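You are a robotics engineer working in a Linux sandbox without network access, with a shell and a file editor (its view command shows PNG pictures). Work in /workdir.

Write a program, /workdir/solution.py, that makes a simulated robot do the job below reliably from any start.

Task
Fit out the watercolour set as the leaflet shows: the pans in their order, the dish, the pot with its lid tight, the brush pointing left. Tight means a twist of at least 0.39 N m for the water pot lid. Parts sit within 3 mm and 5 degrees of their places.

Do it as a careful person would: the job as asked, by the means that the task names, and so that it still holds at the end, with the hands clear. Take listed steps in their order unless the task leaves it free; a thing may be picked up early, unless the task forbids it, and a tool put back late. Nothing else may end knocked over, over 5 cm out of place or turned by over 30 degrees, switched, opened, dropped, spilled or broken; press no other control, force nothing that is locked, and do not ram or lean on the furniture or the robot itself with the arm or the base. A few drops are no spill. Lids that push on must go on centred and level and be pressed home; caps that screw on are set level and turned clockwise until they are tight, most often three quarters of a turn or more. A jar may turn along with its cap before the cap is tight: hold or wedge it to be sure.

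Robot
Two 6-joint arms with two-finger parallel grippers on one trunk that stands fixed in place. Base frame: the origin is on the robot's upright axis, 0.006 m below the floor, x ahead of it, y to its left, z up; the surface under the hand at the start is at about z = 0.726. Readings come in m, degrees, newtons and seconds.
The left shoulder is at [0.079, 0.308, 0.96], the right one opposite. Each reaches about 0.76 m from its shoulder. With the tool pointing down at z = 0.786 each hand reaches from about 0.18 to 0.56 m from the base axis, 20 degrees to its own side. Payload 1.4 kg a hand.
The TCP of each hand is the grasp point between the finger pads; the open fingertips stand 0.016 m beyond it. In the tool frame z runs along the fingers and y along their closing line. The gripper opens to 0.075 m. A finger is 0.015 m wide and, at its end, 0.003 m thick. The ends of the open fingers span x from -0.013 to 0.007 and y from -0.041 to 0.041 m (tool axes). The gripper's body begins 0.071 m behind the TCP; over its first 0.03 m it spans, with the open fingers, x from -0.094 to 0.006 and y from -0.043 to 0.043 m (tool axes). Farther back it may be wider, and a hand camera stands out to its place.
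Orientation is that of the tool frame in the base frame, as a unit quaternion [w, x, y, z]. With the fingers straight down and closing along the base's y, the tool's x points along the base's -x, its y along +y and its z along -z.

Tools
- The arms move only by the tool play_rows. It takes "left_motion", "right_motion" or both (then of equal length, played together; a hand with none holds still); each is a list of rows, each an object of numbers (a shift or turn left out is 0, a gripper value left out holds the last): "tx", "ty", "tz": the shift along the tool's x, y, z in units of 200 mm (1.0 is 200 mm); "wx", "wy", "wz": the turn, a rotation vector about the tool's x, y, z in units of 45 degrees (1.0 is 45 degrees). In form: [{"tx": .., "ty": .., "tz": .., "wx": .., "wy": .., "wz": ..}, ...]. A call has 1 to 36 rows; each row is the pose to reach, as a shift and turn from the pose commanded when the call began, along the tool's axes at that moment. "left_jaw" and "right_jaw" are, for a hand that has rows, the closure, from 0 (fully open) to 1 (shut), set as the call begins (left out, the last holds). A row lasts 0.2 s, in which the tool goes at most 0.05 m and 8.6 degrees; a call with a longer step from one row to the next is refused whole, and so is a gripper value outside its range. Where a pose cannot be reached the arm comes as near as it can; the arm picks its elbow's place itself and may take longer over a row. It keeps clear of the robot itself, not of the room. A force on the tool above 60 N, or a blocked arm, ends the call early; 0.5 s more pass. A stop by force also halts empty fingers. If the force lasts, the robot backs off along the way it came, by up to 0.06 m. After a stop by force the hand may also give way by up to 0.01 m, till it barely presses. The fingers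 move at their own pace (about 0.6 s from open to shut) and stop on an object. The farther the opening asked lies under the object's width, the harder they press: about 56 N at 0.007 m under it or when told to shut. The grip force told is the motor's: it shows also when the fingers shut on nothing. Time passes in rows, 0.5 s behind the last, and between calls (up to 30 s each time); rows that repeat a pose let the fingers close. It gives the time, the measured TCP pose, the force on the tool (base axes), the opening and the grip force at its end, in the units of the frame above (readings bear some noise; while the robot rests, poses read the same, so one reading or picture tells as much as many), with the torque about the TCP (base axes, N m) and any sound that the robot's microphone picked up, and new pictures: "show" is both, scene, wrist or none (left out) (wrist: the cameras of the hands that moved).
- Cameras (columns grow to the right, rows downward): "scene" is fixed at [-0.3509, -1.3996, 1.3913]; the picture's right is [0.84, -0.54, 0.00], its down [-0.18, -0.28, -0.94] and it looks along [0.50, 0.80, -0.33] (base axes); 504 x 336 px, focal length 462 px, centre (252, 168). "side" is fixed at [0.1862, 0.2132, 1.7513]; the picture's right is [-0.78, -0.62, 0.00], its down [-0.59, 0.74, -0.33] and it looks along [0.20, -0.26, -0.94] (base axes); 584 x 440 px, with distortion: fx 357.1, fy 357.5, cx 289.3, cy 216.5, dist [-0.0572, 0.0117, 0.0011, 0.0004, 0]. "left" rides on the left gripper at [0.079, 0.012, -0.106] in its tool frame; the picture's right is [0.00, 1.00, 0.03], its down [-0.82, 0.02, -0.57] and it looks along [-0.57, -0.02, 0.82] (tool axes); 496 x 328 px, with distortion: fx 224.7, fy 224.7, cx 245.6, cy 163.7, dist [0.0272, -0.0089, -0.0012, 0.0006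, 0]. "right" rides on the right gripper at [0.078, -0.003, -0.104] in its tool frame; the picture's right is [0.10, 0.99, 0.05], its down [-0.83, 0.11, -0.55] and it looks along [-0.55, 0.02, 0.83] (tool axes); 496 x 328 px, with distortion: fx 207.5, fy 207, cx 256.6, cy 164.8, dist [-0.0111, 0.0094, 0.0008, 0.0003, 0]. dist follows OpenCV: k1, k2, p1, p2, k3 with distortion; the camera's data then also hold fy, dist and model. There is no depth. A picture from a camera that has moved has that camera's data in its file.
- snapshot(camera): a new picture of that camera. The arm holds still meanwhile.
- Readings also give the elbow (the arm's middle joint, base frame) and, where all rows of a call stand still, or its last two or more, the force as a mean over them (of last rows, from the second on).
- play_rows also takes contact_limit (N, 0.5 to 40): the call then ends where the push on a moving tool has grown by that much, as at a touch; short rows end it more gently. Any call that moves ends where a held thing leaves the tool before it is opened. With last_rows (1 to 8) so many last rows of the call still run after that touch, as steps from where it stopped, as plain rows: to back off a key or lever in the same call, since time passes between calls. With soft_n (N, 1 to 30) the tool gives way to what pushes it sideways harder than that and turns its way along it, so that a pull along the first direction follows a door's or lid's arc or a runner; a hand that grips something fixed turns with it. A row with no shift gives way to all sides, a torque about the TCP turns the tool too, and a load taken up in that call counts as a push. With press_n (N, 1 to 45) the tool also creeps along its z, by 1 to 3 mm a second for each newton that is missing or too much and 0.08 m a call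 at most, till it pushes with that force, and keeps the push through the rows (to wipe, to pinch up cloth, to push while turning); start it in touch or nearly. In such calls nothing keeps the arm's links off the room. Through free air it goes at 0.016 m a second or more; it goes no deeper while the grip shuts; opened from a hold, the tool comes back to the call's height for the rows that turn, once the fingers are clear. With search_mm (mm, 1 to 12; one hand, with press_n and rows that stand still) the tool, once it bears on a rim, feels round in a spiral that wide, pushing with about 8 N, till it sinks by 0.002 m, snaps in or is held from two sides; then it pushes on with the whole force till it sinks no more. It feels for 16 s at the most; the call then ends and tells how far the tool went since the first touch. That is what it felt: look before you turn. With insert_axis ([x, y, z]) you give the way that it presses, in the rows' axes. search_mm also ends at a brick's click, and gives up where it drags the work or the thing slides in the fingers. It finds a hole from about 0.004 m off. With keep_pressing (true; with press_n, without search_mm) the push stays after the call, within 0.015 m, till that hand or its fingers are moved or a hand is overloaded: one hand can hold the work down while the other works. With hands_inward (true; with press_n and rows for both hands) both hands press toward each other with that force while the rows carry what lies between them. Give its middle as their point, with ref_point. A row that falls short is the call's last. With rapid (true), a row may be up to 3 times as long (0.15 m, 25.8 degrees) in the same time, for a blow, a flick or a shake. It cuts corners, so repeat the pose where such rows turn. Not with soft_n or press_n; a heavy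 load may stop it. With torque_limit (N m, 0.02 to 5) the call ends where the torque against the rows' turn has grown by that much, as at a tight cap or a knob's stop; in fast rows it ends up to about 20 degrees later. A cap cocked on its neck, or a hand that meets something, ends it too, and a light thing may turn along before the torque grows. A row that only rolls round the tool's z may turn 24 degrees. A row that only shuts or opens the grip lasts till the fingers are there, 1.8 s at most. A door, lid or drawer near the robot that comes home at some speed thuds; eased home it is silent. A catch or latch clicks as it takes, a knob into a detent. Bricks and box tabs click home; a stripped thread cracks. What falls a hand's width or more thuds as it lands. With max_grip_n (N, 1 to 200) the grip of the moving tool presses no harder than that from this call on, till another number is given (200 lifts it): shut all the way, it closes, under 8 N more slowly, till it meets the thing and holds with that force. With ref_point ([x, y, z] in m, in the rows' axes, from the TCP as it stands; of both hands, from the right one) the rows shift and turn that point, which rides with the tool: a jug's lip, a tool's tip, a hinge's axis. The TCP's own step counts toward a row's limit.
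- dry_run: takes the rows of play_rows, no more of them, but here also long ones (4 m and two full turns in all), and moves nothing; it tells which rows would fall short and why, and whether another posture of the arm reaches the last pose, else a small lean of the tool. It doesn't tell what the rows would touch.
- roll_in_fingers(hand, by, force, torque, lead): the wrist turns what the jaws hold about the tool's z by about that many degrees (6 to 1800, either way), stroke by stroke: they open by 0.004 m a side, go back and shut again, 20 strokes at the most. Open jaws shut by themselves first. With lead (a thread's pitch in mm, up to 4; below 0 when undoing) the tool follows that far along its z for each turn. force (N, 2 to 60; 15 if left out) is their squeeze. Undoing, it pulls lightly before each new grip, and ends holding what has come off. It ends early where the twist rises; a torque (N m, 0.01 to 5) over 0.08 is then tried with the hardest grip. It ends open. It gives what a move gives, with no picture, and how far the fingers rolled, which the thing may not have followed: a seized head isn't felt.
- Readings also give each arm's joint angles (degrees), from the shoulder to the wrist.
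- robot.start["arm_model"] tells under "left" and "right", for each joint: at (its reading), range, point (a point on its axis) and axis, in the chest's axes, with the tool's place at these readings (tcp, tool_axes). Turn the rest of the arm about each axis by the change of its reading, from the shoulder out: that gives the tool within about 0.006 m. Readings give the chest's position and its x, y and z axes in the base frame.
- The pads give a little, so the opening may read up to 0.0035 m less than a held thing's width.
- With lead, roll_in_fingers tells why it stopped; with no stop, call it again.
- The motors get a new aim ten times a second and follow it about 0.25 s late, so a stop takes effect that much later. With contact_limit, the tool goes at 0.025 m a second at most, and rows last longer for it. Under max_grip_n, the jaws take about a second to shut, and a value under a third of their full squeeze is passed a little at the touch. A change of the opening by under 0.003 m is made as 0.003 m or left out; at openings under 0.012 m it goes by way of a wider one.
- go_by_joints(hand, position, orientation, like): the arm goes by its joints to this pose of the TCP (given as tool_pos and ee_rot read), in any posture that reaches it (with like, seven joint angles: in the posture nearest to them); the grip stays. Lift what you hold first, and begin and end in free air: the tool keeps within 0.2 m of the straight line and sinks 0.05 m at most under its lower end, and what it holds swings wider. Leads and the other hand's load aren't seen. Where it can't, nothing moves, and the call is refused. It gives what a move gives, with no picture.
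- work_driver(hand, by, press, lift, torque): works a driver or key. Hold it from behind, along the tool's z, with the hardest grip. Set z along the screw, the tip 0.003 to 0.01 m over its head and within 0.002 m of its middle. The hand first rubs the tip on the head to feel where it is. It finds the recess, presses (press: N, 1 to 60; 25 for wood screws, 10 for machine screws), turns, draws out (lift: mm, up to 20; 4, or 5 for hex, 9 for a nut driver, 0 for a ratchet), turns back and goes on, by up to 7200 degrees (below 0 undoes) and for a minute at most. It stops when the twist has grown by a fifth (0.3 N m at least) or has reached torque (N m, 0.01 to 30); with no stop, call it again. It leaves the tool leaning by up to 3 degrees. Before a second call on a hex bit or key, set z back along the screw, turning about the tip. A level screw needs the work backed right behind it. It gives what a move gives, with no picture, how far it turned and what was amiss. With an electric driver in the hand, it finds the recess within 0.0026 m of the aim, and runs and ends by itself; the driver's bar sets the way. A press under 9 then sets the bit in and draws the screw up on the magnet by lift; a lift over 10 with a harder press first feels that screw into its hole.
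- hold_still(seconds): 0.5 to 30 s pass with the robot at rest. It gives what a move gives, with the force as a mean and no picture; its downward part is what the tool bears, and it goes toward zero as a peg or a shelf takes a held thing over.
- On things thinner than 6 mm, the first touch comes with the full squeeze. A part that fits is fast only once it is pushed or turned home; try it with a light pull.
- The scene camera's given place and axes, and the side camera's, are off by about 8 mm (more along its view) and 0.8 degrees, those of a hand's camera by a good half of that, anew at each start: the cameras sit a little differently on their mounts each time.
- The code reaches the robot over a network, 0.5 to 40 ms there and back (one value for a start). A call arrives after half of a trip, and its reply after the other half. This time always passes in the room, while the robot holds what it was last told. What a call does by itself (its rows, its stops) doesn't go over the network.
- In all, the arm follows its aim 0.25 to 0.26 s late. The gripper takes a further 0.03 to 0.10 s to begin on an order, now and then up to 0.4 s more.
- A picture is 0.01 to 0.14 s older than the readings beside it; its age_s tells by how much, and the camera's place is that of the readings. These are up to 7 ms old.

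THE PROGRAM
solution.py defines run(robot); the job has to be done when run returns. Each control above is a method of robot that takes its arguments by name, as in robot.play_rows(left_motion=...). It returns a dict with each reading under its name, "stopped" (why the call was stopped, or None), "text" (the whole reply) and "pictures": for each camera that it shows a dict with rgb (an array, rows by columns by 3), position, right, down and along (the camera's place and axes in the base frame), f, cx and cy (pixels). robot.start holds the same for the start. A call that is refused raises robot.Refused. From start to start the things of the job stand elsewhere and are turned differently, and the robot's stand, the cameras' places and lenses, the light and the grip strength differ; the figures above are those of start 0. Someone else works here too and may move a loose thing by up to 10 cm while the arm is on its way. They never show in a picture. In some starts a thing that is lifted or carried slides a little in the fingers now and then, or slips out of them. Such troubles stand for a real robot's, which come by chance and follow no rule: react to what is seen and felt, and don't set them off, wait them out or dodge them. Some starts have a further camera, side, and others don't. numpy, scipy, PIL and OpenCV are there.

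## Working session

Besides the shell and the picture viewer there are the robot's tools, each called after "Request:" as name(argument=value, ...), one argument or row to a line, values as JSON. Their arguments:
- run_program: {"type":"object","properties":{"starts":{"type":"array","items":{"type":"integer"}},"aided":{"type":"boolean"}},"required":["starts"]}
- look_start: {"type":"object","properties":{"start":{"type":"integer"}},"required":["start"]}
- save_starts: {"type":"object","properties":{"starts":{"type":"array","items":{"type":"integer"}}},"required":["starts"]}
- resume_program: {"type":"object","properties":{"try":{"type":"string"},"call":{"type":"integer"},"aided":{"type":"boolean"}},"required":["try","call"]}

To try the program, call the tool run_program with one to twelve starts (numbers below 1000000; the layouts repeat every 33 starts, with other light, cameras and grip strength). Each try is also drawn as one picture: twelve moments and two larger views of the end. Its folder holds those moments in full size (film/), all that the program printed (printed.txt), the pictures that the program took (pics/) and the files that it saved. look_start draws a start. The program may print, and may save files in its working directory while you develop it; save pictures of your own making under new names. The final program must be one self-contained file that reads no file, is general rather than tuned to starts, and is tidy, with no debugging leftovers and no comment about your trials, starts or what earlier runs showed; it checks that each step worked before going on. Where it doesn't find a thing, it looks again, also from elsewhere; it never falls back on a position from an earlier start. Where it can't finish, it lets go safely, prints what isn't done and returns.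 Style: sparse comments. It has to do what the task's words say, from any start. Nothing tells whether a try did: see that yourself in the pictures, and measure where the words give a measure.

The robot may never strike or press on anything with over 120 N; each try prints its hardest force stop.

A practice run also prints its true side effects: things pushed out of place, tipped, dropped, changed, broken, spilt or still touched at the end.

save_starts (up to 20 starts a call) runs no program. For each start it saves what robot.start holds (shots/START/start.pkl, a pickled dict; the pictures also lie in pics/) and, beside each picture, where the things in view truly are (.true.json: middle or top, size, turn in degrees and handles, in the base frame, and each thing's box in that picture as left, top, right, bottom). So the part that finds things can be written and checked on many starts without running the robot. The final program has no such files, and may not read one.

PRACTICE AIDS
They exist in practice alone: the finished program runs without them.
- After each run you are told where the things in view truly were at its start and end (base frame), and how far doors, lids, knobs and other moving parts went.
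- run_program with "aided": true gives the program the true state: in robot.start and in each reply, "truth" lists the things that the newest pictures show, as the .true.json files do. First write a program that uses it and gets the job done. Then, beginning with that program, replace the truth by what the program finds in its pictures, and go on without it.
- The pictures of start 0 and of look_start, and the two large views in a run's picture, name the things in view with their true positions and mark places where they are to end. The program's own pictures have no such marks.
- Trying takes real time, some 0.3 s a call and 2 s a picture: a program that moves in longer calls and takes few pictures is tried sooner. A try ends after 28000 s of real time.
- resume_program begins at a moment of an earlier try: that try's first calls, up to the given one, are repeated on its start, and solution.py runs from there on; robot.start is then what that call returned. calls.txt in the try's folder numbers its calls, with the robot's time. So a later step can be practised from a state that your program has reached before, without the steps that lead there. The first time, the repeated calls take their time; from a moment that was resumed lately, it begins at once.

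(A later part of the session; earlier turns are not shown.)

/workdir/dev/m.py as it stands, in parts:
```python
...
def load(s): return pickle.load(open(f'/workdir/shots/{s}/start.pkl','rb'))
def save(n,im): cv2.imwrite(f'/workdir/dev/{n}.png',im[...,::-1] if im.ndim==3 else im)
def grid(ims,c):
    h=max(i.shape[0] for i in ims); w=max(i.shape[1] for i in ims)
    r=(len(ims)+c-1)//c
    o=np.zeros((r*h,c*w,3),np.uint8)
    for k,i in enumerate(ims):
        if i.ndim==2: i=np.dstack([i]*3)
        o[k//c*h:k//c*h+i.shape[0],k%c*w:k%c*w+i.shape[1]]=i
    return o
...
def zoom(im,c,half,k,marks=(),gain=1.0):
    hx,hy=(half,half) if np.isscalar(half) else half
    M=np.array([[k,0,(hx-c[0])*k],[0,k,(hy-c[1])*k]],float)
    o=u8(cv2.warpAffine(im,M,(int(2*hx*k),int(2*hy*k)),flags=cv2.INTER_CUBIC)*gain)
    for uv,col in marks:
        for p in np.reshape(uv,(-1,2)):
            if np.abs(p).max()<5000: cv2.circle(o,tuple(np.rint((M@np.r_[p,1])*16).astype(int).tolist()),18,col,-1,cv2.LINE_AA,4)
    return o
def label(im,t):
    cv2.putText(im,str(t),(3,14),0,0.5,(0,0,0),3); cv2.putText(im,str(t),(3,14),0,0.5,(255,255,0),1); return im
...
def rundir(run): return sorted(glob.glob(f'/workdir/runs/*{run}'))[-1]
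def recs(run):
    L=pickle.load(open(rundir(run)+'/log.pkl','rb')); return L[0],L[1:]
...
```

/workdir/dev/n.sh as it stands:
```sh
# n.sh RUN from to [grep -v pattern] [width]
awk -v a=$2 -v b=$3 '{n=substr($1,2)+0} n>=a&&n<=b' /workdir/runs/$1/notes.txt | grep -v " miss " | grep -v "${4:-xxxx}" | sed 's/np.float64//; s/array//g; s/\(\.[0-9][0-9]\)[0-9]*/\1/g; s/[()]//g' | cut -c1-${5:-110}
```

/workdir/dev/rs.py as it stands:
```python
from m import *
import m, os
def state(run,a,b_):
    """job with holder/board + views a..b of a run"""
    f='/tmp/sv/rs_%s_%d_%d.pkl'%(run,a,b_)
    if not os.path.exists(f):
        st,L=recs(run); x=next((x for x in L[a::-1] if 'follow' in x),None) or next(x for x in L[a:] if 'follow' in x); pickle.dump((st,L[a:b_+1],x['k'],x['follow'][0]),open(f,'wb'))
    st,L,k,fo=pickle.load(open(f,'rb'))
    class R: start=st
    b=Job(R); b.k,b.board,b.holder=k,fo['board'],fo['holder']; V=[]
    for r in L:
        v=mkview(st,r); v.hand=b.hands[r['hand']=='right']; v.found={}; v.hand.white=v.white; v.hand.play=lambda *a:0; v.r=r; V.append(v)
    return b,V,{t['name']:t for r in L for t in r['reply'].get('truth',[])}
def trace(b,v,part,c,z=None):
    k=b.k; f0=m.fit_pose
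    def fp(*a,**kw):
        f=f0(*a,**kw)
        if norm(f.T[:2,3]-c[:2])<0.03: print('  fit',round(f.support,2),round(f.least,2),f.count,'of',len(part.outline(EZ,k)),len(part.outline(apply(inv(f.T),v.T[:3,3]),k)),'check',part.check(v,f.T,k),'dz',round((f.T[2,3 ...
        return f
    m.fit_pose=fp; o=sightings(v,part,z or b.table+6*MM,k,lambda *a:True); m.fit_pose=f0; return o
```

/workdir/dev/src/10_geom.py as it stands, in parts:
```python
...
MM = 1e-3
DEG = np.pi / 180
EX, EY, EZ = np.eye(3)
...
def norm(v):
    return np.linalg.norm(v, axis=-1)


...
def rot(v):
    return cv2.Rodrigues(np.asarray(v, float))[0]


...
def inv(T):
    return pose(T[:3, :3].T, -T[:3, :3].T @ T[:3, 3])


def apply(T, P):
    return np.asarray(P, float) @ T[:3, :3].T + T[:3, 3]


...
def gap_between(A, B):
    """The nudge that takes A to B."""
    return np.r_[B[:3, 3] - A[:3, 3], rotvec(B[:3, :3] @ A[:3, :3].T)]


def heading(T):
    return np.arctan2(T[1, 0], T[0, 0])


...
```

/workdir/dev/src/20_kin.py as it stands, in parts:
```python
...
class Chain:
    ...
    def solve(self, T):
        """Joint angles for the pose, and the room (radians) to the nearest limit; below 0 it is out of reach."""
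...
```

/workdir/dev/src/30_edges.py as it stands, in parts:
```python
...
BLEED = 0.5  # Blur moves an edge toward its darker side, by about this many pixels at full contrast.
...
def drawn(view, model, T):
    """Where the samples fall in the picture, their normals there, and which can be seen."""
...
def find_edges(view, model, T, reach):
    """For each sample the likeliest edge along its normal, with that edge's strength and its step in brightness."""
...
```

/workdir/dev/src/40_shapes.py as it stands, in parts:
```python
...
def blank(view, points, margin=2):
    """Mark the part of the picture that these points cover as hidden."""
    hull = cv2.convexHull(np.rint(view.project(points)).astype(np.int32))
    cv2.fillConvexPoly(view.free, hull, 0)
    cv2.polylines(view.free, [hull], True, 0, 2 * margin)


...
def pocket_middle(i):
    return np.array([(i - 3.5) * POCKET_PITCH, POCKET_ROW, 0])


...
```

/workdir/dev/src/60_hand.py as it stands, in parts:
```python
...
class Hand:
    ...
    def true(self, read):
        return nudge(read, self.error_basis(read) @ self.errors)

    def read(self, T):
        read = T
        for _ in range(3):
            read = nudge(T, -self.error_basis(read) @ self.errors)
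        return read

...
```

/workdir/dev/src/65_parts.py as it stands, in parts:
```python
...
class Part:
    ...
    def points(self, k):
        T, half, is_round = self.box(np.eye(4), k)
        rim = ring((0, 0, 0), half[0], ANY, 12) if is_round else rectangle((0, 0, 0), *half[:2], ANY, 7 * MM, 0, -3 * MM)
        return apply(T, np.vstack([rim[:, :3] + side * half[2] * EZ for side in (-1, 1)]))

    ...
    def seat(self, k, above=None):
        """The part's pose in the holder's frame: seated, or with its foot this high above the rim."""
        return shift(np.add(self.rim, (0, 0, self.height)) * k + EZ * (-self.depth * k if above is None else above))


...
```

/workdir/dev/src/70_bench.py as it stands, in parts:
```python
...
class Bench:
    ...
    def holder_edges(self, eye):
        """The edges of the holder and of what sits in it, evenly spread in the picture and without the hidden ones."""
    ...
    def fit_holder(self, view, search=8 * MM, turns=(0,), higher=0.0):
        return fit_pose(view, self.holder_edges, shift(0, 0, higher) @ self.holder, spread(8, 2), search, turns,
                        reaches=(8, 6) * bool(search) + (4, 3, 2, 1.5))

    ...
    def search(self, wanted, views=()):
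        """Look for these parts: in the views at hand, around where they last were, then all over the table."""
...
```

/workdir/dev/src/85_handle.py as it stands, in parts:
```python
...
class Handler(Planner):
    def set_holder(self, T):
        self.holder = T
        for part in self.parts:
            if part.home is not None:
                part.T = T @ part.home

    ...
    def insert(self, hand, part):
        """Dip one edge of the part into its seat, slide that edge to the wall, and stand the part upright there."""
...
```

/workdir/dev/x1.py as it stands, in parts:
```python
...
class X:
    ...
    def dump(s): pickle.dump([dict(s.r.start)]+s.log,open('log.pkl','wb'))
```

```bash
cd /workdir/dev; grep -E "^#(479|48[0-4]|49[4-6]) miss" ../runs/029_start8/notes.txt | cut -c1-170;  grep -E "^#47[0-9] (plan|brush)|^#48[0-3] brush" ../runs/029_start8/notes.txt | cut -c1-120; sed -n '/^def likely_starts/,/^def fit_pose/p' src/30_edges.py; sed -n '/^def find_edges/,/^class Fit/p' src/30_edges.py
```

```text
#479 miss [-2.48 -3.44 2.95 -0.18 -0.11 0.24] lead [-2.5 -2.5 2.5 -0.13 -0.12 -0.59] trail [ 0.86 -0.36 -0.12 -0.05 -0.41 0.04]
#480 miss [-2.88 -3.87 2.91 0.08 0.11 0.18] lead [-2.5 -2.5 2.5 -0.2 -0.16 -0.5 ] trail [ 0.93 -0.02 -0.73 0.53 -0.41 0.14]
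#481 miss [-3.02 -2.56 2.65 0.14 -0.08 0.34] lead [-2.5 -2.5 2.5 -0.17 -0.12 -0.44] trail [ 0.9 -0.3 -0.19 0.25 -0.2 0.31]
#482 miss [-1.9 -3.26 0.96 -0.25 0.12 0. ] lead [-2.5 -2.5 2.5 -0.12 -0.15 -0.32] trail [ 0.75 -0. -0.29 -0.13 -0.59 -0.01]
#483 miss [-3.18 -2.29 2.33 0.38 -0.03 0.08] lead [-2.5 -2.5 2.5 -0.21 -0.1 -0.32] trail [ 0.93 -0.2 -0.27 0.4 -0.14 0.17]
#494 miss [-2.67 -1.97 2.8 -0.02 0.13 -0.15] lead [-2.5 -2.5 2.5 -0.23 -0.11 -0.3 ] trail [ 0.72 -0.42 0.06 0.04 -0.56 -0.2 ]
#495 miss [-3.97 -0.96 3.03 0.49 -0.07 0.12] lead [-2.5 -2.5 2.5 -0.23 -0.06 -0.35] trail [ 0.93 -0.54 0.18 0.37 -0.07 0.18]
#496 miss [-3.09 -1.96 2.22 0.09 -0.16 0.15] lead [-2.5 -2.5 2.5 -0.06 -0.08 -0.3 ] trail [ 0.9 -0.37 0.09 0.06 -0.13 0.21]
#470 brush 0.673 0.606 72 [ 0.11 0.14 0.08 0. -0. 0.05] loose 0 3.08e-06
#471 brush 0.701 0.64 75 [ 0.6 0.48 -0.04 0. -0. 0.04] loose 0 3.08e-06
#472 brush 0.645 0.58 69 [ 0.36 0.52 -0.05 0. -0. 0.24] loose 0 2.96e-06
#473 brush 0.505 0.413 54 [ 0.53 1.1 0.34 0. -0. 0.25] loose 0 3.08e-06
#474 brush 0.523 0.427 56 [ 0.59 1.18 0.58 0. -0. 0.34] loose 0 3.72e-06
#475 brush 0.551 0.461 59 [ 0.15 1.18 0.43 0. -0. 0.56] loose 0 2.96e-06
#476 brush 0.514 0.424 55 [ 0.32 0.07 0.06 -0. 0. -0.16] loose 0 3.08e-06
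#477 brush 0.523 0.435 56 [ 0.47 0.29 0.07 -0. 0. -0.14] loose 0 2.7e-06
#478 brush 0.616 0.537 61 [ 0.21 -0.23 0.02 -0. 0.06 -0.39] loose 0.0604 14.8
#479 brush 0.737 0.686 73 [-0. -0.09 -0.07 0. -0. 0.05] loose 0.0297 16.1
#480 brush 0.673 0.608 66 [ 0.04 0.04 -0.03 -0. -0. 0.11] loose 0.0956 13.8
#481 brush 0.629 0.552 61 [ 0.08 0.05 -0.04 -0. 0. 0.17] loose 0.102 14.8
#482 brush 0.708 0.649 68 [ 0.11 0.1 -0.12 -0. 0. 0.24] loose 0.0837 14.7
#483 brush 0.67 0.603 65 [ 0.06 0.08 -0.05 -0. 0. 0.18] loose 0.0564 14.2
def likely_starts(view, shape, T, search, turns, plane):
    """The few shifts within the plane, and turns, of T at which the shape matches best."""
    model = shape(apply(inv(T), view.T[:3, 3]))
    seen = drawn(view, model, T)[2]
    middle = apply(T, model[seen, :3].mean(0)) if seen.any() else T[:3, 3]
    step = max(1.5 * norm(middle - view.T[:3, 3]) / view.f[0], search / 16)
    span = np.arange(-np.ceil(search / step), np.ceil(search / step) + 1) * step
    moves = np.array([(x, y) for x in span for y in span if np.hypot(x, y) <= search + step / 2]) @ plane[:3, :2].T
    starts = [shift(middle) @ turn(EZ * a) @ shift(-middle) @ T for a in turns]
    scores = np.array([sweep(view, shape(apply(inv(start), view.T[:3, 3])), start, moves) for start in starts])
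    score = scores.max(0) - 0.02 * (norm(moves) / search) ** 2
    least = score.max() - 0.35 * abs(score.max())
    for _ in range(3):
        if score.max() >= least:
            i = score.argmax()
            yield shift(moves[i]) @ starts[scores[:, i].argmax()]
            score[norm(moves - moves[i]) < 3.1 * step] = -np.inf


def pull_onto_edges(view, shape, T, prior, sigma, reaches):
    axes = block_diag(prior[:3, :3], prior[:3, :3], 1, 1)
    weight_prior, usual = axes / np.r_[sigma, 0.1, 1.5] ** 2 @ axes.T, np.array([BLEED, 0])
    bias = usual
    for reach in reaches:
        model = shape(apply(inv(T), view.T[:3, 3]))
        target, normal, strength, contrast, seen = find_edges(view, model, T, reach)
        good = strength > 0.012
        if good.sum() < 8:
            return Fit(T)
        expected = normal[seen].T @ normal[seen] + 0.1 * np.eye(2)
        P, normal, target = model[good, :3], normal[good], target[good]
        trust, biased = np.minimum(strength[good] / 0.07, 1.0), np.column_stack([contrast, model[:, 13]])[good]
        for _ in range(4):
            W = apply(T, P)
            now = view.project(W)
            error = np.sum((target - now) * normal, 1) + biased @ bias
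            J = np.column_stack([np.sum((view.project(W + 1e-5 * e) - now) * normal, 1) for e in np.eye(3)]) / 1e-5
            J = np.hstack([J, np.cross(W - T[:3, 3], J), -biased])
            w = trust / (1 + (error / (0.35 * reach)) ** 2) / 0.6 ** 2
            d = np.linalg.solve(J.T @ (J * w[:, None]) + weight_prior,
                                J.T @ (w * error) - weight_prior @ np.r_[gap_between(prior, T), bias - usual])
            T, bias = nudge(T, d), bias + d[6:]
        error = error - J @ d
    agree = (np.abs(error) < 0.9) & (trust > 0.3)
    closeness = np.exp(-2 * error[agree] ** 2).sum() / seen.sum()
    least = np.linalg.eigvals(np.linalg.solve(expected, normal[agree].T @ normal[agree])).real.min()
    return Fit(T, agree.sum() / seen.sum(), least, int(agree.sum()), closeness, (model[good], target, error, trust))


def closest(fits):
    return max(fits, key=lambda fit: fit.closeness * min(fit.count, 30))


def fit_pose(view, shape, T, sigma, search=0.0, turns=(0,), reaches=(3, 2, 1.5), plane=np.eye(4)):
def find_edges(view, model, T, reach):
    """For each sample the likeliest edge along its normal, with that edge's strength and its step in brightness."""
    uv, normal, seen = drawn(view, model, T)
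    steps = np.arange(-np.ceil(2 * reach) - 2, np.ceil(2 * reach) + 3) / 2
    grid = uv[:, None] + steps[:, None] * normal[:, None]
    side = normal[:, None, ::-1] * [1, -1]
    colour = sum(view.sample(grid + k * side) for k in (-1, 0, 1)) / 3
    change, steps = colour[:, 2:] - colour[:, :-2], steps[1:-1]
    response = np.where(model[:, 9:12].any(1)[:, None], np.einsum("nkc,nc->nk", change, model[:, 9:12]),
                        norm(change) / 1.7)
    response /= colour.mean((1, 2))[:, None] + 30
    left, mid, right = response[:, :-2], response[:, 1:-1], response[:, 2:]
    peaks = np.where((mid >= left) & (mid > right), np.maximum(mid, 0), 0)
    k = np.argmax(peaks * np.exp(-0.5 * (steps[1:-1] / (0.7 * reach)) ** 2), 1)
    i = np.arange(len(k))
    bend = np.minimum(left[i, k] - 2 * mid[i, k] + right[i, k], -1e-6)
    offset = steps[1:-1][k] + np.clip(0.25 * (left[i, k] - right[i, k]) / bend, -0.5, 0.5)
    target = uv + offset[:, None] * normal
    outer, inner = [view.sample(target + d * normal).mean(1) + 5 for d in (-1.5, 1.5)]
    return target, normal, peaks[i, k] * seen, (inner - outer) / (inner + outer), seen


def sweep(view, model, T, moves):
    """How well the model matches the picture when shifted by each of the moves."""
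    uv, normal, seen = drawn(view, model, T)
    near = (np.abs(uv - view.c) < [view.w * 0.62, view.h * 0.62]).all(1)
    near &= np.cumsum(near) % max(1, near.sum() // 130) == 0
    if near.sum() < 5:
        return np.zeros(len(moves))
    model, normal = model[near], normal[near]
    scores = []
    for some in np.array_split(moves, len(moves) // 1000 + 1):
        uv = view.project(apply(T, model[:, :3])[None] + some[:, None])
        change = sum(view.sample(uv, view.slopes()[k]) * normal[:, k, None].astype(np.float32) for k in (0, 1))
        response = np.where(model[:, 9:12].any(1), np.einsum("mnc,nc->mn", change, model[:, 9:12]), norm(change) / 2.5)
        scores.append((np.tanh(response / 0.06) * view.sees(uv)).mean(1))
    return np.concatenate(scores)


class Fit:
```

```bash
cd /workdir/dev; cat > /tmp/t16.py <<'E'
import re,glob,numpy as np
np.set_printoptions(precision=2,suppress=True,linewidth=200)
for f in sorted(glob.glob('/workdir/runs/02[9]_start*/notes.txt')):
    R=[(int(g[0]),)+tuple(np.array(x.split(),float) for x in g[1:]) for g in re.findall(r'#(\d+) miss \[(.*?)\] lead \[(.*?)\] trail \[(.*?)\]',open(f).read())]
    i,mi,le,tr=map(np.array,zip(*R)); sat=(abs(le[:,:3])>2.45).any(1)
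    print(f.split('/')[3][9:],len(R),'miss50/90',np.percentile(np.linalg.norm(mi[:,:3],axis=1),(50,90)),'sat %.2f'%sat.mean(),'j1',np.percentile(tr[:,0],(2,25,50,75,98)),'big at',sorted(set(i[abs(tr[:,0])>0.5].tolist()))[:14])
E
python3 /tmp/t16.py; python3 - <<'E'
import sys; sys.path.insert(0,'/workdir/dev')
from rs import *
for i in (470,477,478,479,480,482,486):
    b,V,T=state('029_start8',470,502); r=V[i-470].r; h=b.hands[0]
    print(i,r['reply']['left_joint angles'],(h.chain.solve(r['reading'])[0]/DEG).round(1),(gap_between(r['reading'],r['cmd'])/U).round(1),r['reply']['right_tool_pos'])
E
grep -E "^#(3[5-9]|4[0-7])[0-9] CALL" ../runs/029_start8/notes.txt | cut -c1-200 | tail -5
```

```text
16 218 miss50/90 [0.81 1.57] sat 0.03 j1 [-0.23 -0.15 -0.09 -0.03  0.09] big at []
33 76 miss50/90 [0.89 1.63] sat 0.00 j1 [-0.2  -0.07 -0.04  0.02  0.1 ] big at []
35 156 miss50/90 [1.13 2.53] sat 0.01 j1 [-0.14 -0.06 -0.02  0.02  0.11] big at []
36 84 miss50/90 [1.07 2.08] sat 0.00 j1 [-0.19 -0.1  -0.01  0.05  0.15] big at []
38 90 miss50/90 [1.38 2.43] sat 0.02 j1 [-0.32 -0.11 -0.06  0.02  0.14] big at []
39 88 miss50/90 [0.93 1.75] sat 0.00 j1 [-0.17 -0.11 -0.05  0.    0.16] big at []
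40 90 miss50/90 [1.22 2.  ] sat 0.00 j1 [-0.22 -0.07  0.06  0.12  0.22] big at []
44 88 miss50/90 [1.1  2.31] sat 0.01 j1 [-0.14 -0.06 -0.04  0.    0.14] big at []
45 88 miss50/90 [0.96 2.25] sat 0.00 j1 [-0.14 -0.06 -0.01  0.04  0.17] big at []
71 94 miss50/90 [1.21 2.23] sat 0.03 j1 [-0.13 -0.08 -0.03  0.01  0.1 ] big at []
8 237 miss50/90 [1.41 5.53] sat 0.31 j1 [-0.17 -0.05  0.03  0.69  0.99] big at [340, 341, 342, 343, 344, 345, 346, 347, 348, 351, 352, 353, 354, 355]
9 111 miss50/90 [1.16 2.45] sat 0.02 j1 [-0.18 -0.1  -0.05  0.    0.1 ] big at []
470 [53.4, 63.2, 0.0, 49.1, 66.2, 103.8, 49.4] [ 53.5  63.1  49.2  66.1 103.8  49.5] [-5.1 -5.8  3.1 -0.5  0.2 -0.9] [0.2782, -0.4201, 0.9714]
477 [52.8, 63.8, 0.0, 51.7, 63.1, 103.7, 49.7] [ 52.8  63.8  51.5  63.2 103.6  49.7] [-6.7 -6.1  3.4 -0.4  0.1 -1.1] [0.2782, -0.4201, 0.9714]
478 [52.8, 62.8, 0.0, 49.2, 67.0, 103.5, 49.3] [ 52.8  62.8  49.1  67.1 103.5  49.2] [-5.5 -6.4 10.  -0.7 -0.3 -0.6] [0.2782, -0.4201, 0.9714]
479 [50.3, 55.2, 0.0, 63.1, 54.7, 99.2, 48.0] [50.3 55.1 63.1 54.7 99.1 48. ] [-4.6 -6.9  8.6 -1.  -0.4 -1.2] [0.2782, -0.4201, 0.9714]
480 [50.7, 55.1, 0.0, 66.7, 49.5, 98.5, 46.7] [50.7 55.2 66.5 49.7 98.5 46.7] [-5.6 -6.7  3.5 -0.7 -0.  -0.8] [0.2782, -0.4201, 0.9714]
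482 [50.5, 54.2, 0.0, 69.0, 47.1, 97.9, 46.6] [50.5 54.1 69.2 47.  97.9 46.6] [-5.9 -6.   3.2 -0.4  0.  -0.6] [0.2782, -0.4201, 0.9714]
486 [50.4, 53.5, 0.0, 66.8, 50.8, 97.4, 46.5] [50.4 53.3 67.  50.6 97.4 46.5] [-3.9 -5.6 10.3 -0.2 -0.6 -0.4] [0.2782, -0.4201, 0.9714]
```

```bash
cd /workdir/dev; sh n.sh 029_start8 318 341 "holder\|assign\|reach\|^#... fallen\|^#... closed" 170 | head -30; cat src/88_lid.py; grep -c " CALL " ../runs/02[689]_start*/notes.txt | grep -v ":0" | cut -d/ -f3,4 | tr '\n' ' '
```

```text
#318 gap 43 44
#320 plan fallen closed pot 2.35 0 inf 0.45 right pitch 0 width 44 [ 477.3 -349.42 757.2 ]
#323 gap 43 44
#325 plan fallen closed pot 2.35 0 inf 0.45 right pitch 0 width 44 [ 477.3 -349.42 757.2 ]
#329 gap 43 44
#329 CALL 1735 play_rows stopped in row 8 right hand: the held thing left the tool; the commanded pose is now the measured one 
#329 TROUBLE right hand: stopped in row 8 right hand: the held thing left the tool; the commanded pose is now the measured one
#334 plan fallen closed pot 2.38 0.02 inf 0.44 right pitch 20 width 44 [296.75 100.36 748.08]
#337 gap 42.8 44
#339 plan fallen closed pot 1.85 0 inf 0.35 left pitch 20 width 44 [506.64 190.62 757.2 ]
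# ---------------------------------------------------------------- screwing the lid on

RUN_DOWN = 560 * DEG
TWIST, LEAST_TWIST = 0.9, 0.6  # N m as read, which includes the wrist's friction
STROKE = 50 * DEG
STAND_BY = 0.07


class Closer(Handler):
    def spin(self, hand, T, angle):
        """Turn the hand about the z axis of frame T."""
        start, n = hand.true(hand.command), int(np.ceil(abs(angle) / (7 * DEG) + 1e-6))
        axis = shift(start[:3, 3] - hand.T[:3, 3]) @ T
        rows = [hand.chain.nearest(hand.read(axis @ turn(EZ * angle * (i + 1) / n) @ inv(axis) @ start)) for i in range(n)]
        hand.play(rows + rows[-1:])

    def best_stroke(self):
        """Hand, grip, first tool pose and angle of a long clockwise stroke on the lid, from whose end it can be lifted."""
        boxes, best, step = self.boxes(self.jar), (np.inf,), 15 * DEG
        for hand, grip in itertools.product(self.hands, self.jar.grips(self.k)):
            tools = [self.jar.T @ turn(-EZ * step * i) @ grip.T for i in range(24)] * 2
            cost = [self.effort(hand, tool, grip.opening, boxes, 0.5) for tool in tools[:24]] * 2
            for first, n in itertools.product(range(24), range(2, 11)):
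                total = max(cost[first:first + n + 1]) + 10 / n + (np.pi - slope(grip.T)) / (15 * DEG)
                if total < best[0]:
                    total += self.effort(hand, shift(0, 0, 0.025) @ tools[first + n], grip.opening, boxes, 0) / 2
                    best = min(best, (total, hand, grip, tools[first], n * step), key=lambda b: b[0])
        if best[0] == np.inf:
            raise Trouble("no way to turn the lid")
        note('stroke', best[0], best[1].name, 180 - slope(best[2].T) / DEG, best[4] / DEG)
        return best[1:]

    def screw_down(self):
        """Run the lid down on the seated pot, which turns along once the lid is snug, and lift both by the lid."""
        jar = self.jar
        hand, grip, tool, stroke = self.best_stroke()
        hold = inv(jar.T) @ tool
        self.travel(hand, hand.raised(tool, 0.04), OPEN)
        self.watch(hand, jar, 18 * MM, 1.0)
        for i in range(min(int(np.ceil(RUN_DOWN / stroke)), 6)):
            if i:
                hand.carried.clear()
                hand.set_jaw(grip.opening + 6 * MM)
                self.spin(hand, jar.T, stroke)
                self.watch(hand, jar, 8 * MM)
            self.close_on(hand, jar, hold, grip, not i)
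            hand.step(-EZ * 3.5 * MM, MM)
            self.spin(hand, hand.T @ hand.carried[jar], -stroke)
            st('stroke', hand)
        hand.step(EZ * 0.02, 2 * MM)
        hand.step(EZ * 0.018, 4 * MM)
        self.snug = True
        self.look_down(hand, jar)

    def clasp(self, T, back=0.0):
        """The helping hand at the foot of the closed pot. It comes along T's x and from below, clear of the other hand."""
        return T @ pose(rot(-EY * 113 * DEG) @ DOWN, -44 * self.k * EZ) @ shift(0, 0, -7 * MM - back)

    def meeting(self, hand):
        """A low pose for the closed pot at which both hands have room, and the pose of the hand that holds it there."""
        helper, grip, boxes = self.other(hand), inv(hand.carried[self.jar]), self.boxes(self.jar)
        best = (np.inf,)
        for z, x, y in itertools.product(np.arange(0.18, 0.3, 0.02), np.arange(0.28, 0.53, 0.05), np.arange(0.25, -0.2, -0.05)):
            p = np.array([x, y * hand.side, self.table + z])
            cost, T = 12 * z, pose(rot(EZ * helper.bearing(p)) @ rot(EY * 25 * DEG), p)
            for back in (STAND_BY, STAND_BY / 2, 0):
                low = shift(0, 0, -0.012) @ self.clasp(T, back)
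                cost += self.effort(helper, low, OPEN, boxes, 0) if cost < best[0] else 0
            for away in np.array([0, -20, 20, -40, 40, -60, 60, -80, 80]) * DEG:
                total, middle = cost + away ** 2, T @ turn(EZ * (away - heading(grip)))
                for a in (-STROKE / 2, STROKE / 2):
                    total += self.effort(hand, middle @ turn(EZ * a) @ grip, hand.gap, boxes, 0) if total < best[0] else 0
                best = min(best, (total, T, middle @ grip), key=lambda b: b[0])
        if best[0] == np.inf:
            raise Trouble("no room for both hands at the pot")
        note('meeting', best[0], best[1][:3, 3] * 1000, heading(inv(best[1]) @ best[2]) / DEG)
        return best[1:]

    def clasp_pot(self, helper, T):
        """Guide the helping hand round the pot by its own camera."""
        foot = shift(0, 0, -JAR_Z * self.k) @ turn(EX * np.pi)

        def seen(search):
            view = helper.look()
            fit = fit_pose(view, lambda eye: foot_shape(eye, self.k), T @ foot, spread(10, np.array([1.5, 1.5, 0.03])),
                           search, reaches=(5, 4, 3, 2, 1.5), plane=view.T)
            note('foot', fit.support, fit.count, gap_between(T @ foot, fit.T) / U)
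            if fit.support < 0.5:
                raise Trouble("the helping hand doesn't see the pot")
            return fit.T @ inv(foot)

        T = seen(0.03)
        for back, close in ((0.03, 3), (0, 1.8)):
            for _ in range(4):
                helper.move(self.clasp(T, back))
                T = seen(8 * MM)
                note('clasp', gap_between(helper.T, self.clasp(T, back)) / U)
                if within(gap_between(helper.T, self.clasp(T, back)), close, 2.5, 2):
                    break

    def twist(self, hand, helper):
        """One stroke, in small steps, with the pot held fast. Tells whether the lid came tight."""
        helper.set_jaw(0, 5, max_grip_n=200)
        st('clasped %.1f' % (helper.gap * 1000), hand)
        if abs(helper.gap - 2 * POT_R * self.k + 1.5 * MM) > 3.5 * MM:
            raise Trouble("the helping hand missed the pot")
        turned, twists = 0, [0]
        while turned < STROKE:
            step = (5 if twists[-1] < 0.3 else 2.5) * DEG
            self.spin(hand, hand.T @ hand.carried[self.jar], -step)
            st('twist', hand)
            turned += step
            twists.append(np.dot(hand.reply[hand.name + "_ft_torque"], (hand.reading @ hand.carried[self.jar])[:3, 2]))
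            # Weak pads slip on a tight lid before the full twist is reached.
            if twists[-1] > TWIST or np.sum(np.array(twists) > LEAST_TWIST) > 12:
                return True
        return False

    def tighten(self, hand):
        """One hand holds the pot from the side while the other turns the lid."""
        helper = self.other(hand)
        T, tool = self.meeting(hand)
        self.travel(hand, tool)
        self.travel(helper, self.clasp(T, STAND_BY), OPEN, alone=False)
        stand_by = helper.T
        try:
            self.clasp_pot(helper, T)
            for back in [STROKE / 2] + [STROKE] * 14:
                self.spin(hand, hand.T @ hand.carried[self.jar], back)
                self.tight = self.twist(hand, helper)
                if self.tight:
                    break
                helper.set_jaw(helper.gap + 0.016, 4)
        finally:
            helper.set_jaw(OPEN, 5)
            helper.step(gap_between(helper.T, stand_by)[:3])
            self.park(helper)
        self.watch(hand, self.jar, 8 * MM)
026_start5/notes.txt:8 026_start6/notes.txt:1 028_start1/notes.txt:1 028_start10/notes.txt:1 028_start12/notes.txt:2 028_start9/notes.txt:7 029_start16/notes.txt:2 029_start8/notes.txt:1 
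```

```bash
cd /workdir/dev; cat > /tmp/t17.py <<'E'
import sys; sys.path.insert(0,'/workdir/dev')
from m import *
for run in ('026_start6','028_start1','028_start10','028_start12','028_start9','029_start16'):
    ev=re.findall(r'#(\d+) CALL \d+ \w+ (\w+) .*?(left|right) hand',open(rundir(run)+'/notes.txt').read()); i=int(ev[0][0]); st,L=recs(run); print(run,ev[0],end=' ')
    h='left' if ev[0][2]=='right' else 'right'
    for S in (L[:i],L[i+1:]):
        d=[gap_between(r['reading'],r['cmd'])/U for r in S if r['hand']==h]; print(len(d),np.median(d,0).round(1) if d else '',end=' ')
    print()
E
python3 /tmp/t17.py; cat > /tmp/t18.py <<'E'
import sys; sys.path.insert(0,'/workdir/dev')
from rs import *
def full(run,a,z):
    b,V,T=state(run,a,z); b.parts[9:11]=[b.jar]
    for j,p in enumerate(b.pans): p.rim=pocket_middle(j)
    for p in b.parts[:-1]: p.home=p.seat(b.k)
    b.set_holder(b.holder); return b,V
def ok(b,v,T,t):
    model=b.holder_edges(apply(inv(T),v.T[:3,3])); uv,n,seen=drawn(v,model,T)
    tg,_,s,c,_=find_edges(v,model,T,1.5); e=np.sum((tg-uv)*n,1)+BLEED*c; g=(abs(e)<0.9)&(s>0.021)
    return label(zoom(v.rgb,(200,135),(200,135),1.6,[(uv[seen&g],(0,255,0)),(uv[seen&~g],(255,0,0))]),t)
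if __name__=='__main__':
  o=[]
  b,V=full('029_start35',250,310)
  for i in (261,280,283,289):
    v=V[i-250]; b.holder=v.r['follow'][0]['holder']; blank(v,apply(v.r['follow'][0]['T'],b.brush.points(b.k))); T=V[i-249].r['follow'][0]['holder'] if i!=261 else b.fit_holder(v).T; o.append(ok(b,v,T,i)); print([(t['centre'],t['tilt']) for t in v.r['reply'].get('truth',[]) if 'holder' in t['name']])
  b,V=full('029_start8',470,502)
  for i in (501,502):
    v=V[i-470]; b.holder=V[29].r['follow'][0]['holder']; f=b.fit_holder(v,12*MM); o.append(ok(b,v,f.T,i)); print(f.support,f.count,gap_between(b.holder,f.T)/U,[(round(x[1],2),(gap_between(b.holder,x[3])/U).round()) for x in v.r['fits']][:1])
  save('a',grid(o,3))
E
python3 /tmp/t18.py
```

```text
026_start6 ('216', 'None', 'left') 146 [-0.2  1.  -0.5  0.3 -0.   0.4] 29 [-0.3  0.3 -0.9 -0.1 -0.   0.4] 
028_start1 ('224', 'None', 'left') 129 [ 0.2  0.5 -1.   0.1 -0.1  0.3] 28 [ 0.6  0.8 -0.7  0.1 -0.4 -0.2] 
028_start10 ('224', 'stopped', 'left') 60 [ 0.5  0.4 -0.3  0.1 -0.3  0.3] 20 [-0.6 -2.5 -5.1 -0.3  0.   0.2] 
028_start12 ('194', 'stopped', 'left') 36 [ 0.   0.1 -1.1  0.   0.1  0.1] 270 [-2.9  2.5  2.1  0.3  0.1  0.2] 
[([0.444, -0.15, 0.754], 4)]
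[([0.444, -0.15, 0.754], 3)]
[([0.444, -0.15, 0.754], 3)]
[([0.444, -0.15, 0.754], 4)]
0.8083140877598153 350 [-0.3   -0.345  1.284  0.443 -0.1    0.326] [(np.float64(0.53), array([ 1.,  0.,  2.,  0., -0.,  0.]))]
0.9903846153846154 412 [ 2.004  1.062  0.504  0.78  -0.026  0.704] [(np.float64(0.97), array([ 1.,  0.,  2.,  0., -0.,  0.]))]Traceback (most recent call last):
  File "/tmp/t17.py", line 4, in <module>
    ev=re.findall(r'#(\d+) CALL \d+ \w+ (\w+) .*?(left|right) hand',open(rundir(run)+'/notes.txt').read()); i=int(ev[0][0]); st,L=recs(run); print(run,ev[0],end=' ')
                                                                                                                  ~~^^^
IndexError: list index out of range
```

View /workdir/dev/a.png

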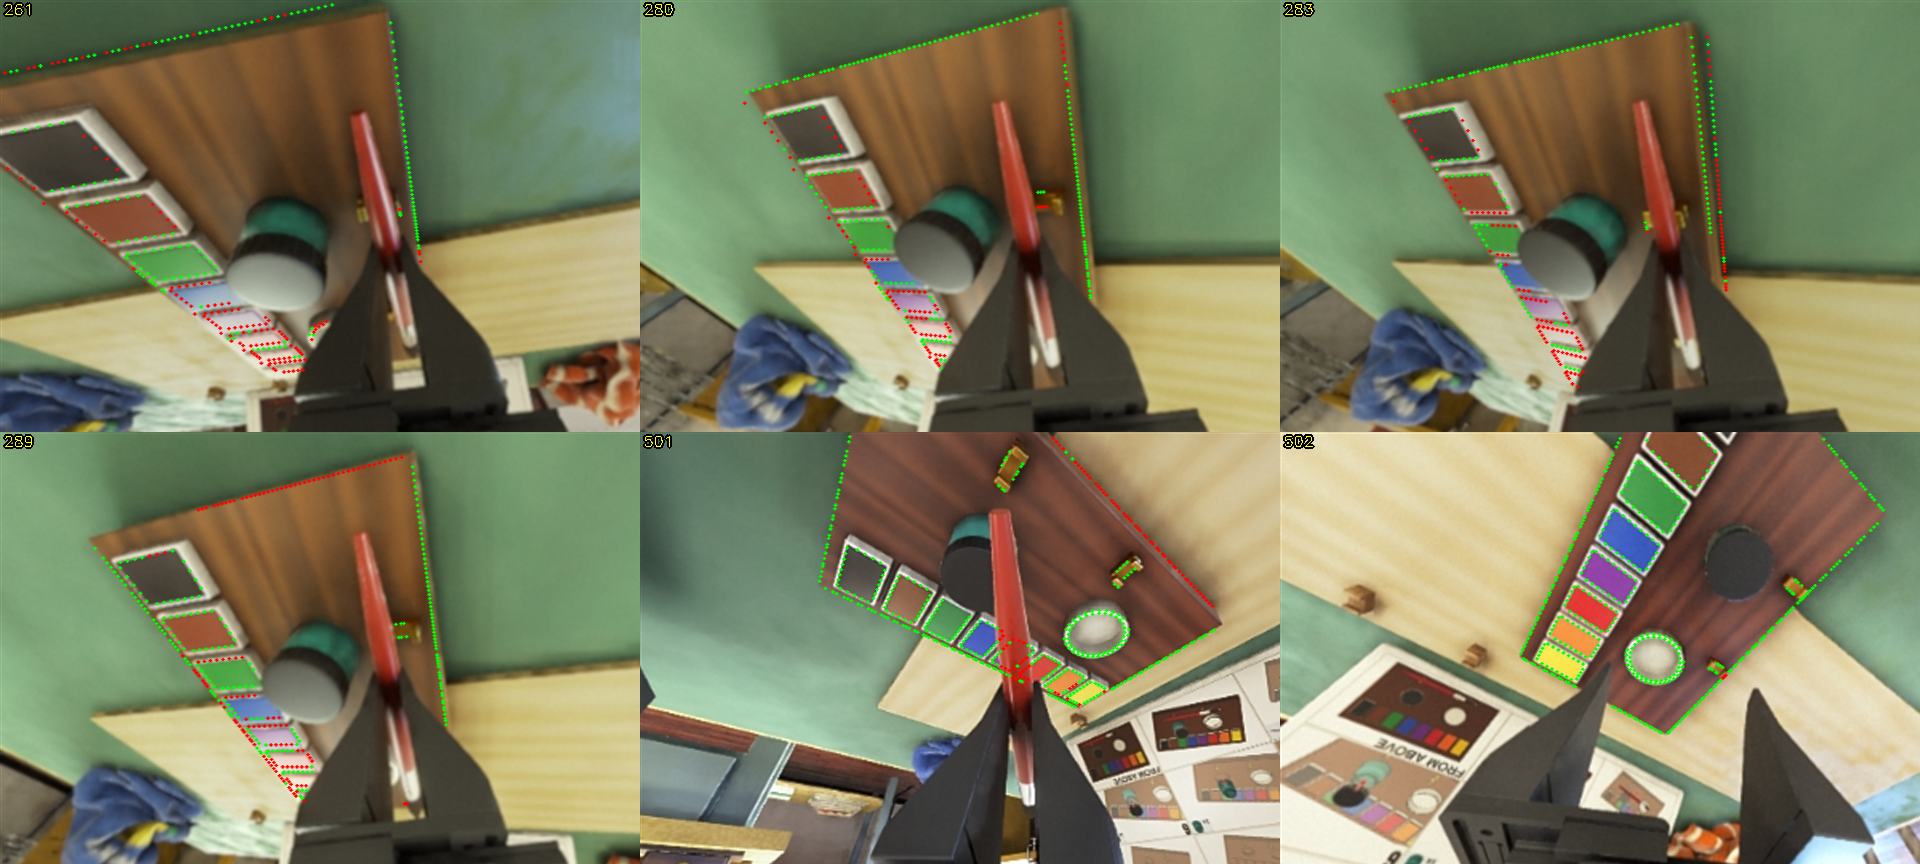

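```bash
cd /workdir/dev; cat > /tmp/t19.py <<'E'
import sys,os; sys.path.insert(0,'/workdir/dev')
from m import *
runs=[os.path.basename(r) for r in sorted(glob.glob('/workdir/runs/02[689]_start*'))]
for run in runs[int(sys.argv[1])::2]:
    txt=open(rundir(run)+'/notes.txt').read(); g=re.search(r'#(\d+) plan brush',txt)
    if not g: continue
    i0=int(g[1]); st,L=recs(run); k=next(x['k'] for x in L if 'k' in x); o=[]
    end=[int(x) for x in re.findall(r'#(\d+) HOME brush',txt)]; end=end[0] if end else i0+25
    pickle.dump((st,i0,L[i0:(310 if run=='029_start35' else end+1)],k,txt),open('/tmp/sv/brush_%s.pkl'%run,'wb'))
    def tr(i):
        T={t['name']:t for t in L[i]['reply'].get('truth',[])}
        if 'red paint brush' not in T or 'walnut paint holder' not in T: return np.nan
        t=T['walnut paint holder']; return (rot(-EZ*t['yaw']*DEG)@(np.array(T['red paint brush']['centre'])-t['centre']))[0]*1000-19.8*k*1000
    for i,d in re.findall(r'#(\d+) AT \[(.*?)\].*\n.*DONE',txt):
        if i0<int(i)<=end: o.append('%.1f/%.1f'%(float(d.split()[0]),tr(int(i))))
    for i,d in re.findall(r'#(\d+) HOME brush .*\[(.*?)\]',txt): o.append('H%.1f/%.1f'%(float(d.split()[0]),tr(int(i))))
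    hs=[float(s) for i,s in re.findall(r'#(\d+) holder (\S+)',txt) if i0<int(i)<=end]
    print(run[1:3]+run[9:].rjust(3),int(heading(L[end].get('follow',[{'holder':np.eye(4)}])[0]['holder'])/DEG),L[end]['hand'][0],'%.2f'%min(hs or [0]),*o); del st,L
E
(python3 /tmp/t19.py 0 > /tmp/o1 2>&1 & python3 /tmp/t19.py 1 > /tmp/o2 2>&1; wait); cat /tmp/o1 /tmp/o2 | sort -k3 -n | cut -c1-110
```

```text
29  8 -179 r 0.86 -0.3/-0.3 H1.9/0.7
26  3 -178 r 0.81 1.6/-1.4 1.1/-1.4 H1.0/-1.4 H-1.6/-1.4
29 36 -178 r 0.69 1.9/-0.3 1.4/-1.3 0.7/-1.2 H0.1/-1.2 H-0.9/-2.3 H-0.9/-2.3
26  6 -167 r 0.82 1.2/0.3 H1.1/0.1 H1.6/-1.0
29 39 -166 r 0.87 0.3/-1.0 H0.9/-1.3 H0.4/-0.0
26 14 -97 r 0.64 -1.5/-2.8 -1.1/-2.8 H-3.5/-3.0 H1.2/-0.9 H1.1/-0.9
29 44 -96 l 0.47 -1.6/-2.5 2.1/0.4 -0.2/-1.5 H-0.1/-1.5 H-0.5/-1.5
26 11 -95 r 0.62 -0.5/0.2 H0.1/1.2 H1.4/1.2
28  1 -87 r 0.70 1.3/-0.8 H-2.0/-0.7 H0.6/-0.7 H-0.5/-0.7
26 15 -85 r 0.57 -1.8/-2.9 0.2/-0.9 H-0.0/-0.9 H-0.5/-0.9 H-0.4/-2.2
28 15 -84 l 0.47 0.8/-1.1 H1.0/-1.2 H0.6/-1.2
28  5 -81 r 0.87 -1.1/-1.3 H-0.8/-1.3 H0.6/-1.3
29 71 -81 r 0.59 0.1/-1.3 H0.3/-0.3 H0.5/-0.3
26  5 -80 r 0.91 1.1/0.8 H1.2/0.8 H2.7/0.8 H2.4/0.8 H1.8/0.8 H0.5/-2.3 H0.2/-2.3
29 38 -79 r 0.91 -0.3/-0.7 H0.0/-0.5 H-0.5/-0.5
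29 33 -28 r 0.90 -0.2/-2.4 H-0.3/-2.4 H-1.2/-2.4
28  0 -27 r 0.87 -0.0/-1.1 H-0.5/-1.9 H-0.7/-1.9
26 16 -17 r 0.85 0.2/-0.7 H0.2/-0.7 H0.1/-0.7
29 16 -16 r 0.85 1.3/-0.9 H0.4/-0.9 H0.5/-0.9
28 16 -15 r 0.85 -0.1/-3.2 H-1.3/-3.2 H-1.4/-3.2
28 13 -12 r 0.76 -0.1/-1.4 H-0.5/-1.4 H-1.2/-1.4
26 18 -4 r 0.59 0.5/-0.5 H1.4/-0.4 H1.2/-0.4
26 19 -4 r 0.83 -0.4/-3.7 H-1.2/-3.7 H-1.3/-3.7
28 10 15 l 0.52 -0.0/-2.9 H-0.6/-2.9 H-0.4/-2.9
26 10 17 l 0.54 0.3/-0.9 H-0.3/-0.9 H1.7/-0.9 H0.7/-0.9
26 17 28 r 0.80 0.3/0.7 H-0.9/0.7 H1.0/0.7
28  9 71 r 0.86 0.0/-1.4 H0.2/-1.4 H0.9/-1.4
29  9 72 r 0.82 1.2/-1.0 H0.1/-1.0 H1.3/-1.0
28  4 82 r 0.86 0.9/-0.4 H0.2/-0.4 H0.0/-1.8
29 40 156 r 0.81 0.9/-1.6 H-0.2/-1.6 H-1.7/-1.6 H0.5/-1.6
28  7 158 r 0.87 0.5/nan H0.7/nan H-1.4/nan
26  2 166 r 0.88 -0.1/-1.8 H-1.0/-1.8 H-1.9/-1.8 H-2.3/-1.8 H-1.4/-1.8
28 12 166 r 0.80 0.1/nan H-0.1/nan H-0.9/nan
29 35 166 r 0.57 -3.6/2.5 1.0/6.7 H6.4/6.7
29 45 171 l 0.55 -0.3/-1.7 H-0.1/-1.8 H-0.4/-1.8
28  8 178 r 0.84 0.1/-1.1 H0.3/-1.1 H-0.9/-1.1
```

```bash
cd /workdir; python3 -c "
import json,glob
j=json.load(open(glob.glob('shots/0/pics/*side.true.json')[0])); print({k:(v if k!='things' else len(v)) for k,v in j.items()})
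for t in j['things']:
    if 'brush' in t['name'] or 'holder' in t['name']: print(t)
" | cut -c1-900; ls runs/029_start33 runs/029_start33/film; python3 -c "
from PIL import Image; print(Image.open('runs/029_start33/film.png').size)"; grep -n "CRADLE\|REST_Z" dev/src/40_shapes.py | head -4; sed -n '/^def brush_shape/,/^def [a-z]*_shape(g\|^def hull/p' dev/src/40_shapes.py | head -24
```

```text
{'time_s': 0.0, 'things': 15}
{'name': 'walnut paint holder', 'centre': [0.452, -0.096, 0.752], 'size': [0.259, 0.163, 0.033], 'yaw': -30.0, 'tilt': 0, 'foot_top_z': [0.735, 0.768], 'box': [246, 154, 329, 248]}
{'name': 'red paint brush', 'centre': [0.638, -0.337, 0.749], 'size': [0.185, 0.011, 0.011], 'yaw': 85.0, 'tilt': 0, 'foot_top_z': [0.744, 0.755], 'box': [268, 98, 306, 132]}
runs/029_start33:
calls.txt
film
film.png
log.pkl
notes.txt
pics
printed.txt
solution.py

runs/029_start33/film:
00_0s.png
01_50s.png
02_88s.png
03_146s.png
04_237s.png
05_369s.png
06_514s.png
07_716s.png
08_887s.png
09_1094s.png
10_1284s.png
11_1514s.png
(1280, 1000)
12:CRADLE_XS, CRADLE_Y, CRADLE_Z = (-27.1, 65.7), -68.55, 13.5
59:    for x, side in itertools.product(CRADLE_XS, (-1, 1)):
60:        floor, post = np.array([x + 4 * side, CRADLE_Y, 7.6]), np.array([x, CRADLE_Y + 9.5 * side, CRADLE_Z])
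80:BOARD_X, BOARD_Y, BOARD_Z, REST_Z = 125.0, 337.5, 8.8, 14.5
def brush_shape(eye, k):
    """The brush's x runs from the hair to the end of the handle. What is seen at a low angle gets few samples."""
    toward, red = unit(eye * [0, 1, 1]), (0.5, -0.9, -0.1)
    across, off = np.cross(EX, toward), norm(eye[1:]) / k
    first, last, *marks = np.arctan2(np.array([-92, 94, -65.5, -34.4, 96.2]) - eye[0] / k, off)
    even = eye[0] / k + off * np.tan(np.linspace(first, last, 48))
    parts = []
    for xs, change, label in ((even[even > -32], red, 0), (even[even < -67], DARKER, 1)):
        radius = np.interp(xs, *BRUSH_PROFILE.T)
        parts += [glossy(edges(np.outer(xs, EX) + np.outer(radius * side, across), EX, -side * across, change, label),
                         30 * radius / np.hypot(xs - eye[0] / k, off)) for side in (-1, 1)]
    counts = np.rint(16 * (np.cos(marks) / np.cos(marks).max()) ** 3).astype(int)
    for n, (x, radius, inward, change) in zip(counts, ((-65.5, 4.7, -EX, DARKER), (-34.4, 5, EX, red), (96.2, 1, -EX, red))):
        a = np.linspace(-0.6, 0.6, n)[:, None]
        out = np.cos(a) * toward + np.sin(a) * across
        parts.append(edges(x * EX + radius * out, np.cross(EX, out), inward, change, 2))
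    return scaled(parts, k)


def hull(points, eye, change, n=80):
```

```bash
cd /workdir/dev; python3 - <<'E'
from m import *
im=cv2.imread('../runs/029_start33/film.png')[...,::-1]; save('a',im[570:])
E
sed -n 1,16p src/40_shapes.py
```

```text
# ---------------------------------------------------------------- shapes (mm, at scale 1)

FINGER_OUTER = np.array([[6.3, 2.3, 16], [6.4, 3.4, 10], [6.7, 5.07, 0], [6.85, 6.23, -8], [7, 7.75, -14],
                         [7.2, 12.24, -25], [7.5, 17.33, -38], [7.7, 21, -48], [7.7, 22, -64]])
FINGER_INNER = np.array([[6.3, 0, 16], [-5.4, 0, 16], [-9.4, 0, 12], [-19.6, 0, 0], [-28.2, 0, -14],
                         [-37.4, 0, -28], [-60, 0, -45], [-95, 0, -52]])

HOLDER_X, HOLDER_Y, HOLDER_Z = 135.0, 84.75, 21.0
POCKET_PITCH, POCKET_X, POCKET_Y, POCKET_ROW = 31.87, 14.0, 21.72, 50.15
DISH_SEAT, DISH_SEAT_R = (-53.1, -17.4), 26.7
POT_SEAT, POT_SEAT_R = (53.1, -17.4), 21.8
CRADLE_XS, CRADLE_Y, CRADLE_Z = (-27.1, 65.7), -68.55, 13.5
BRASSIER = np.array([0.2, 0.6, -0.7])


def finger_outlines(gap):
```

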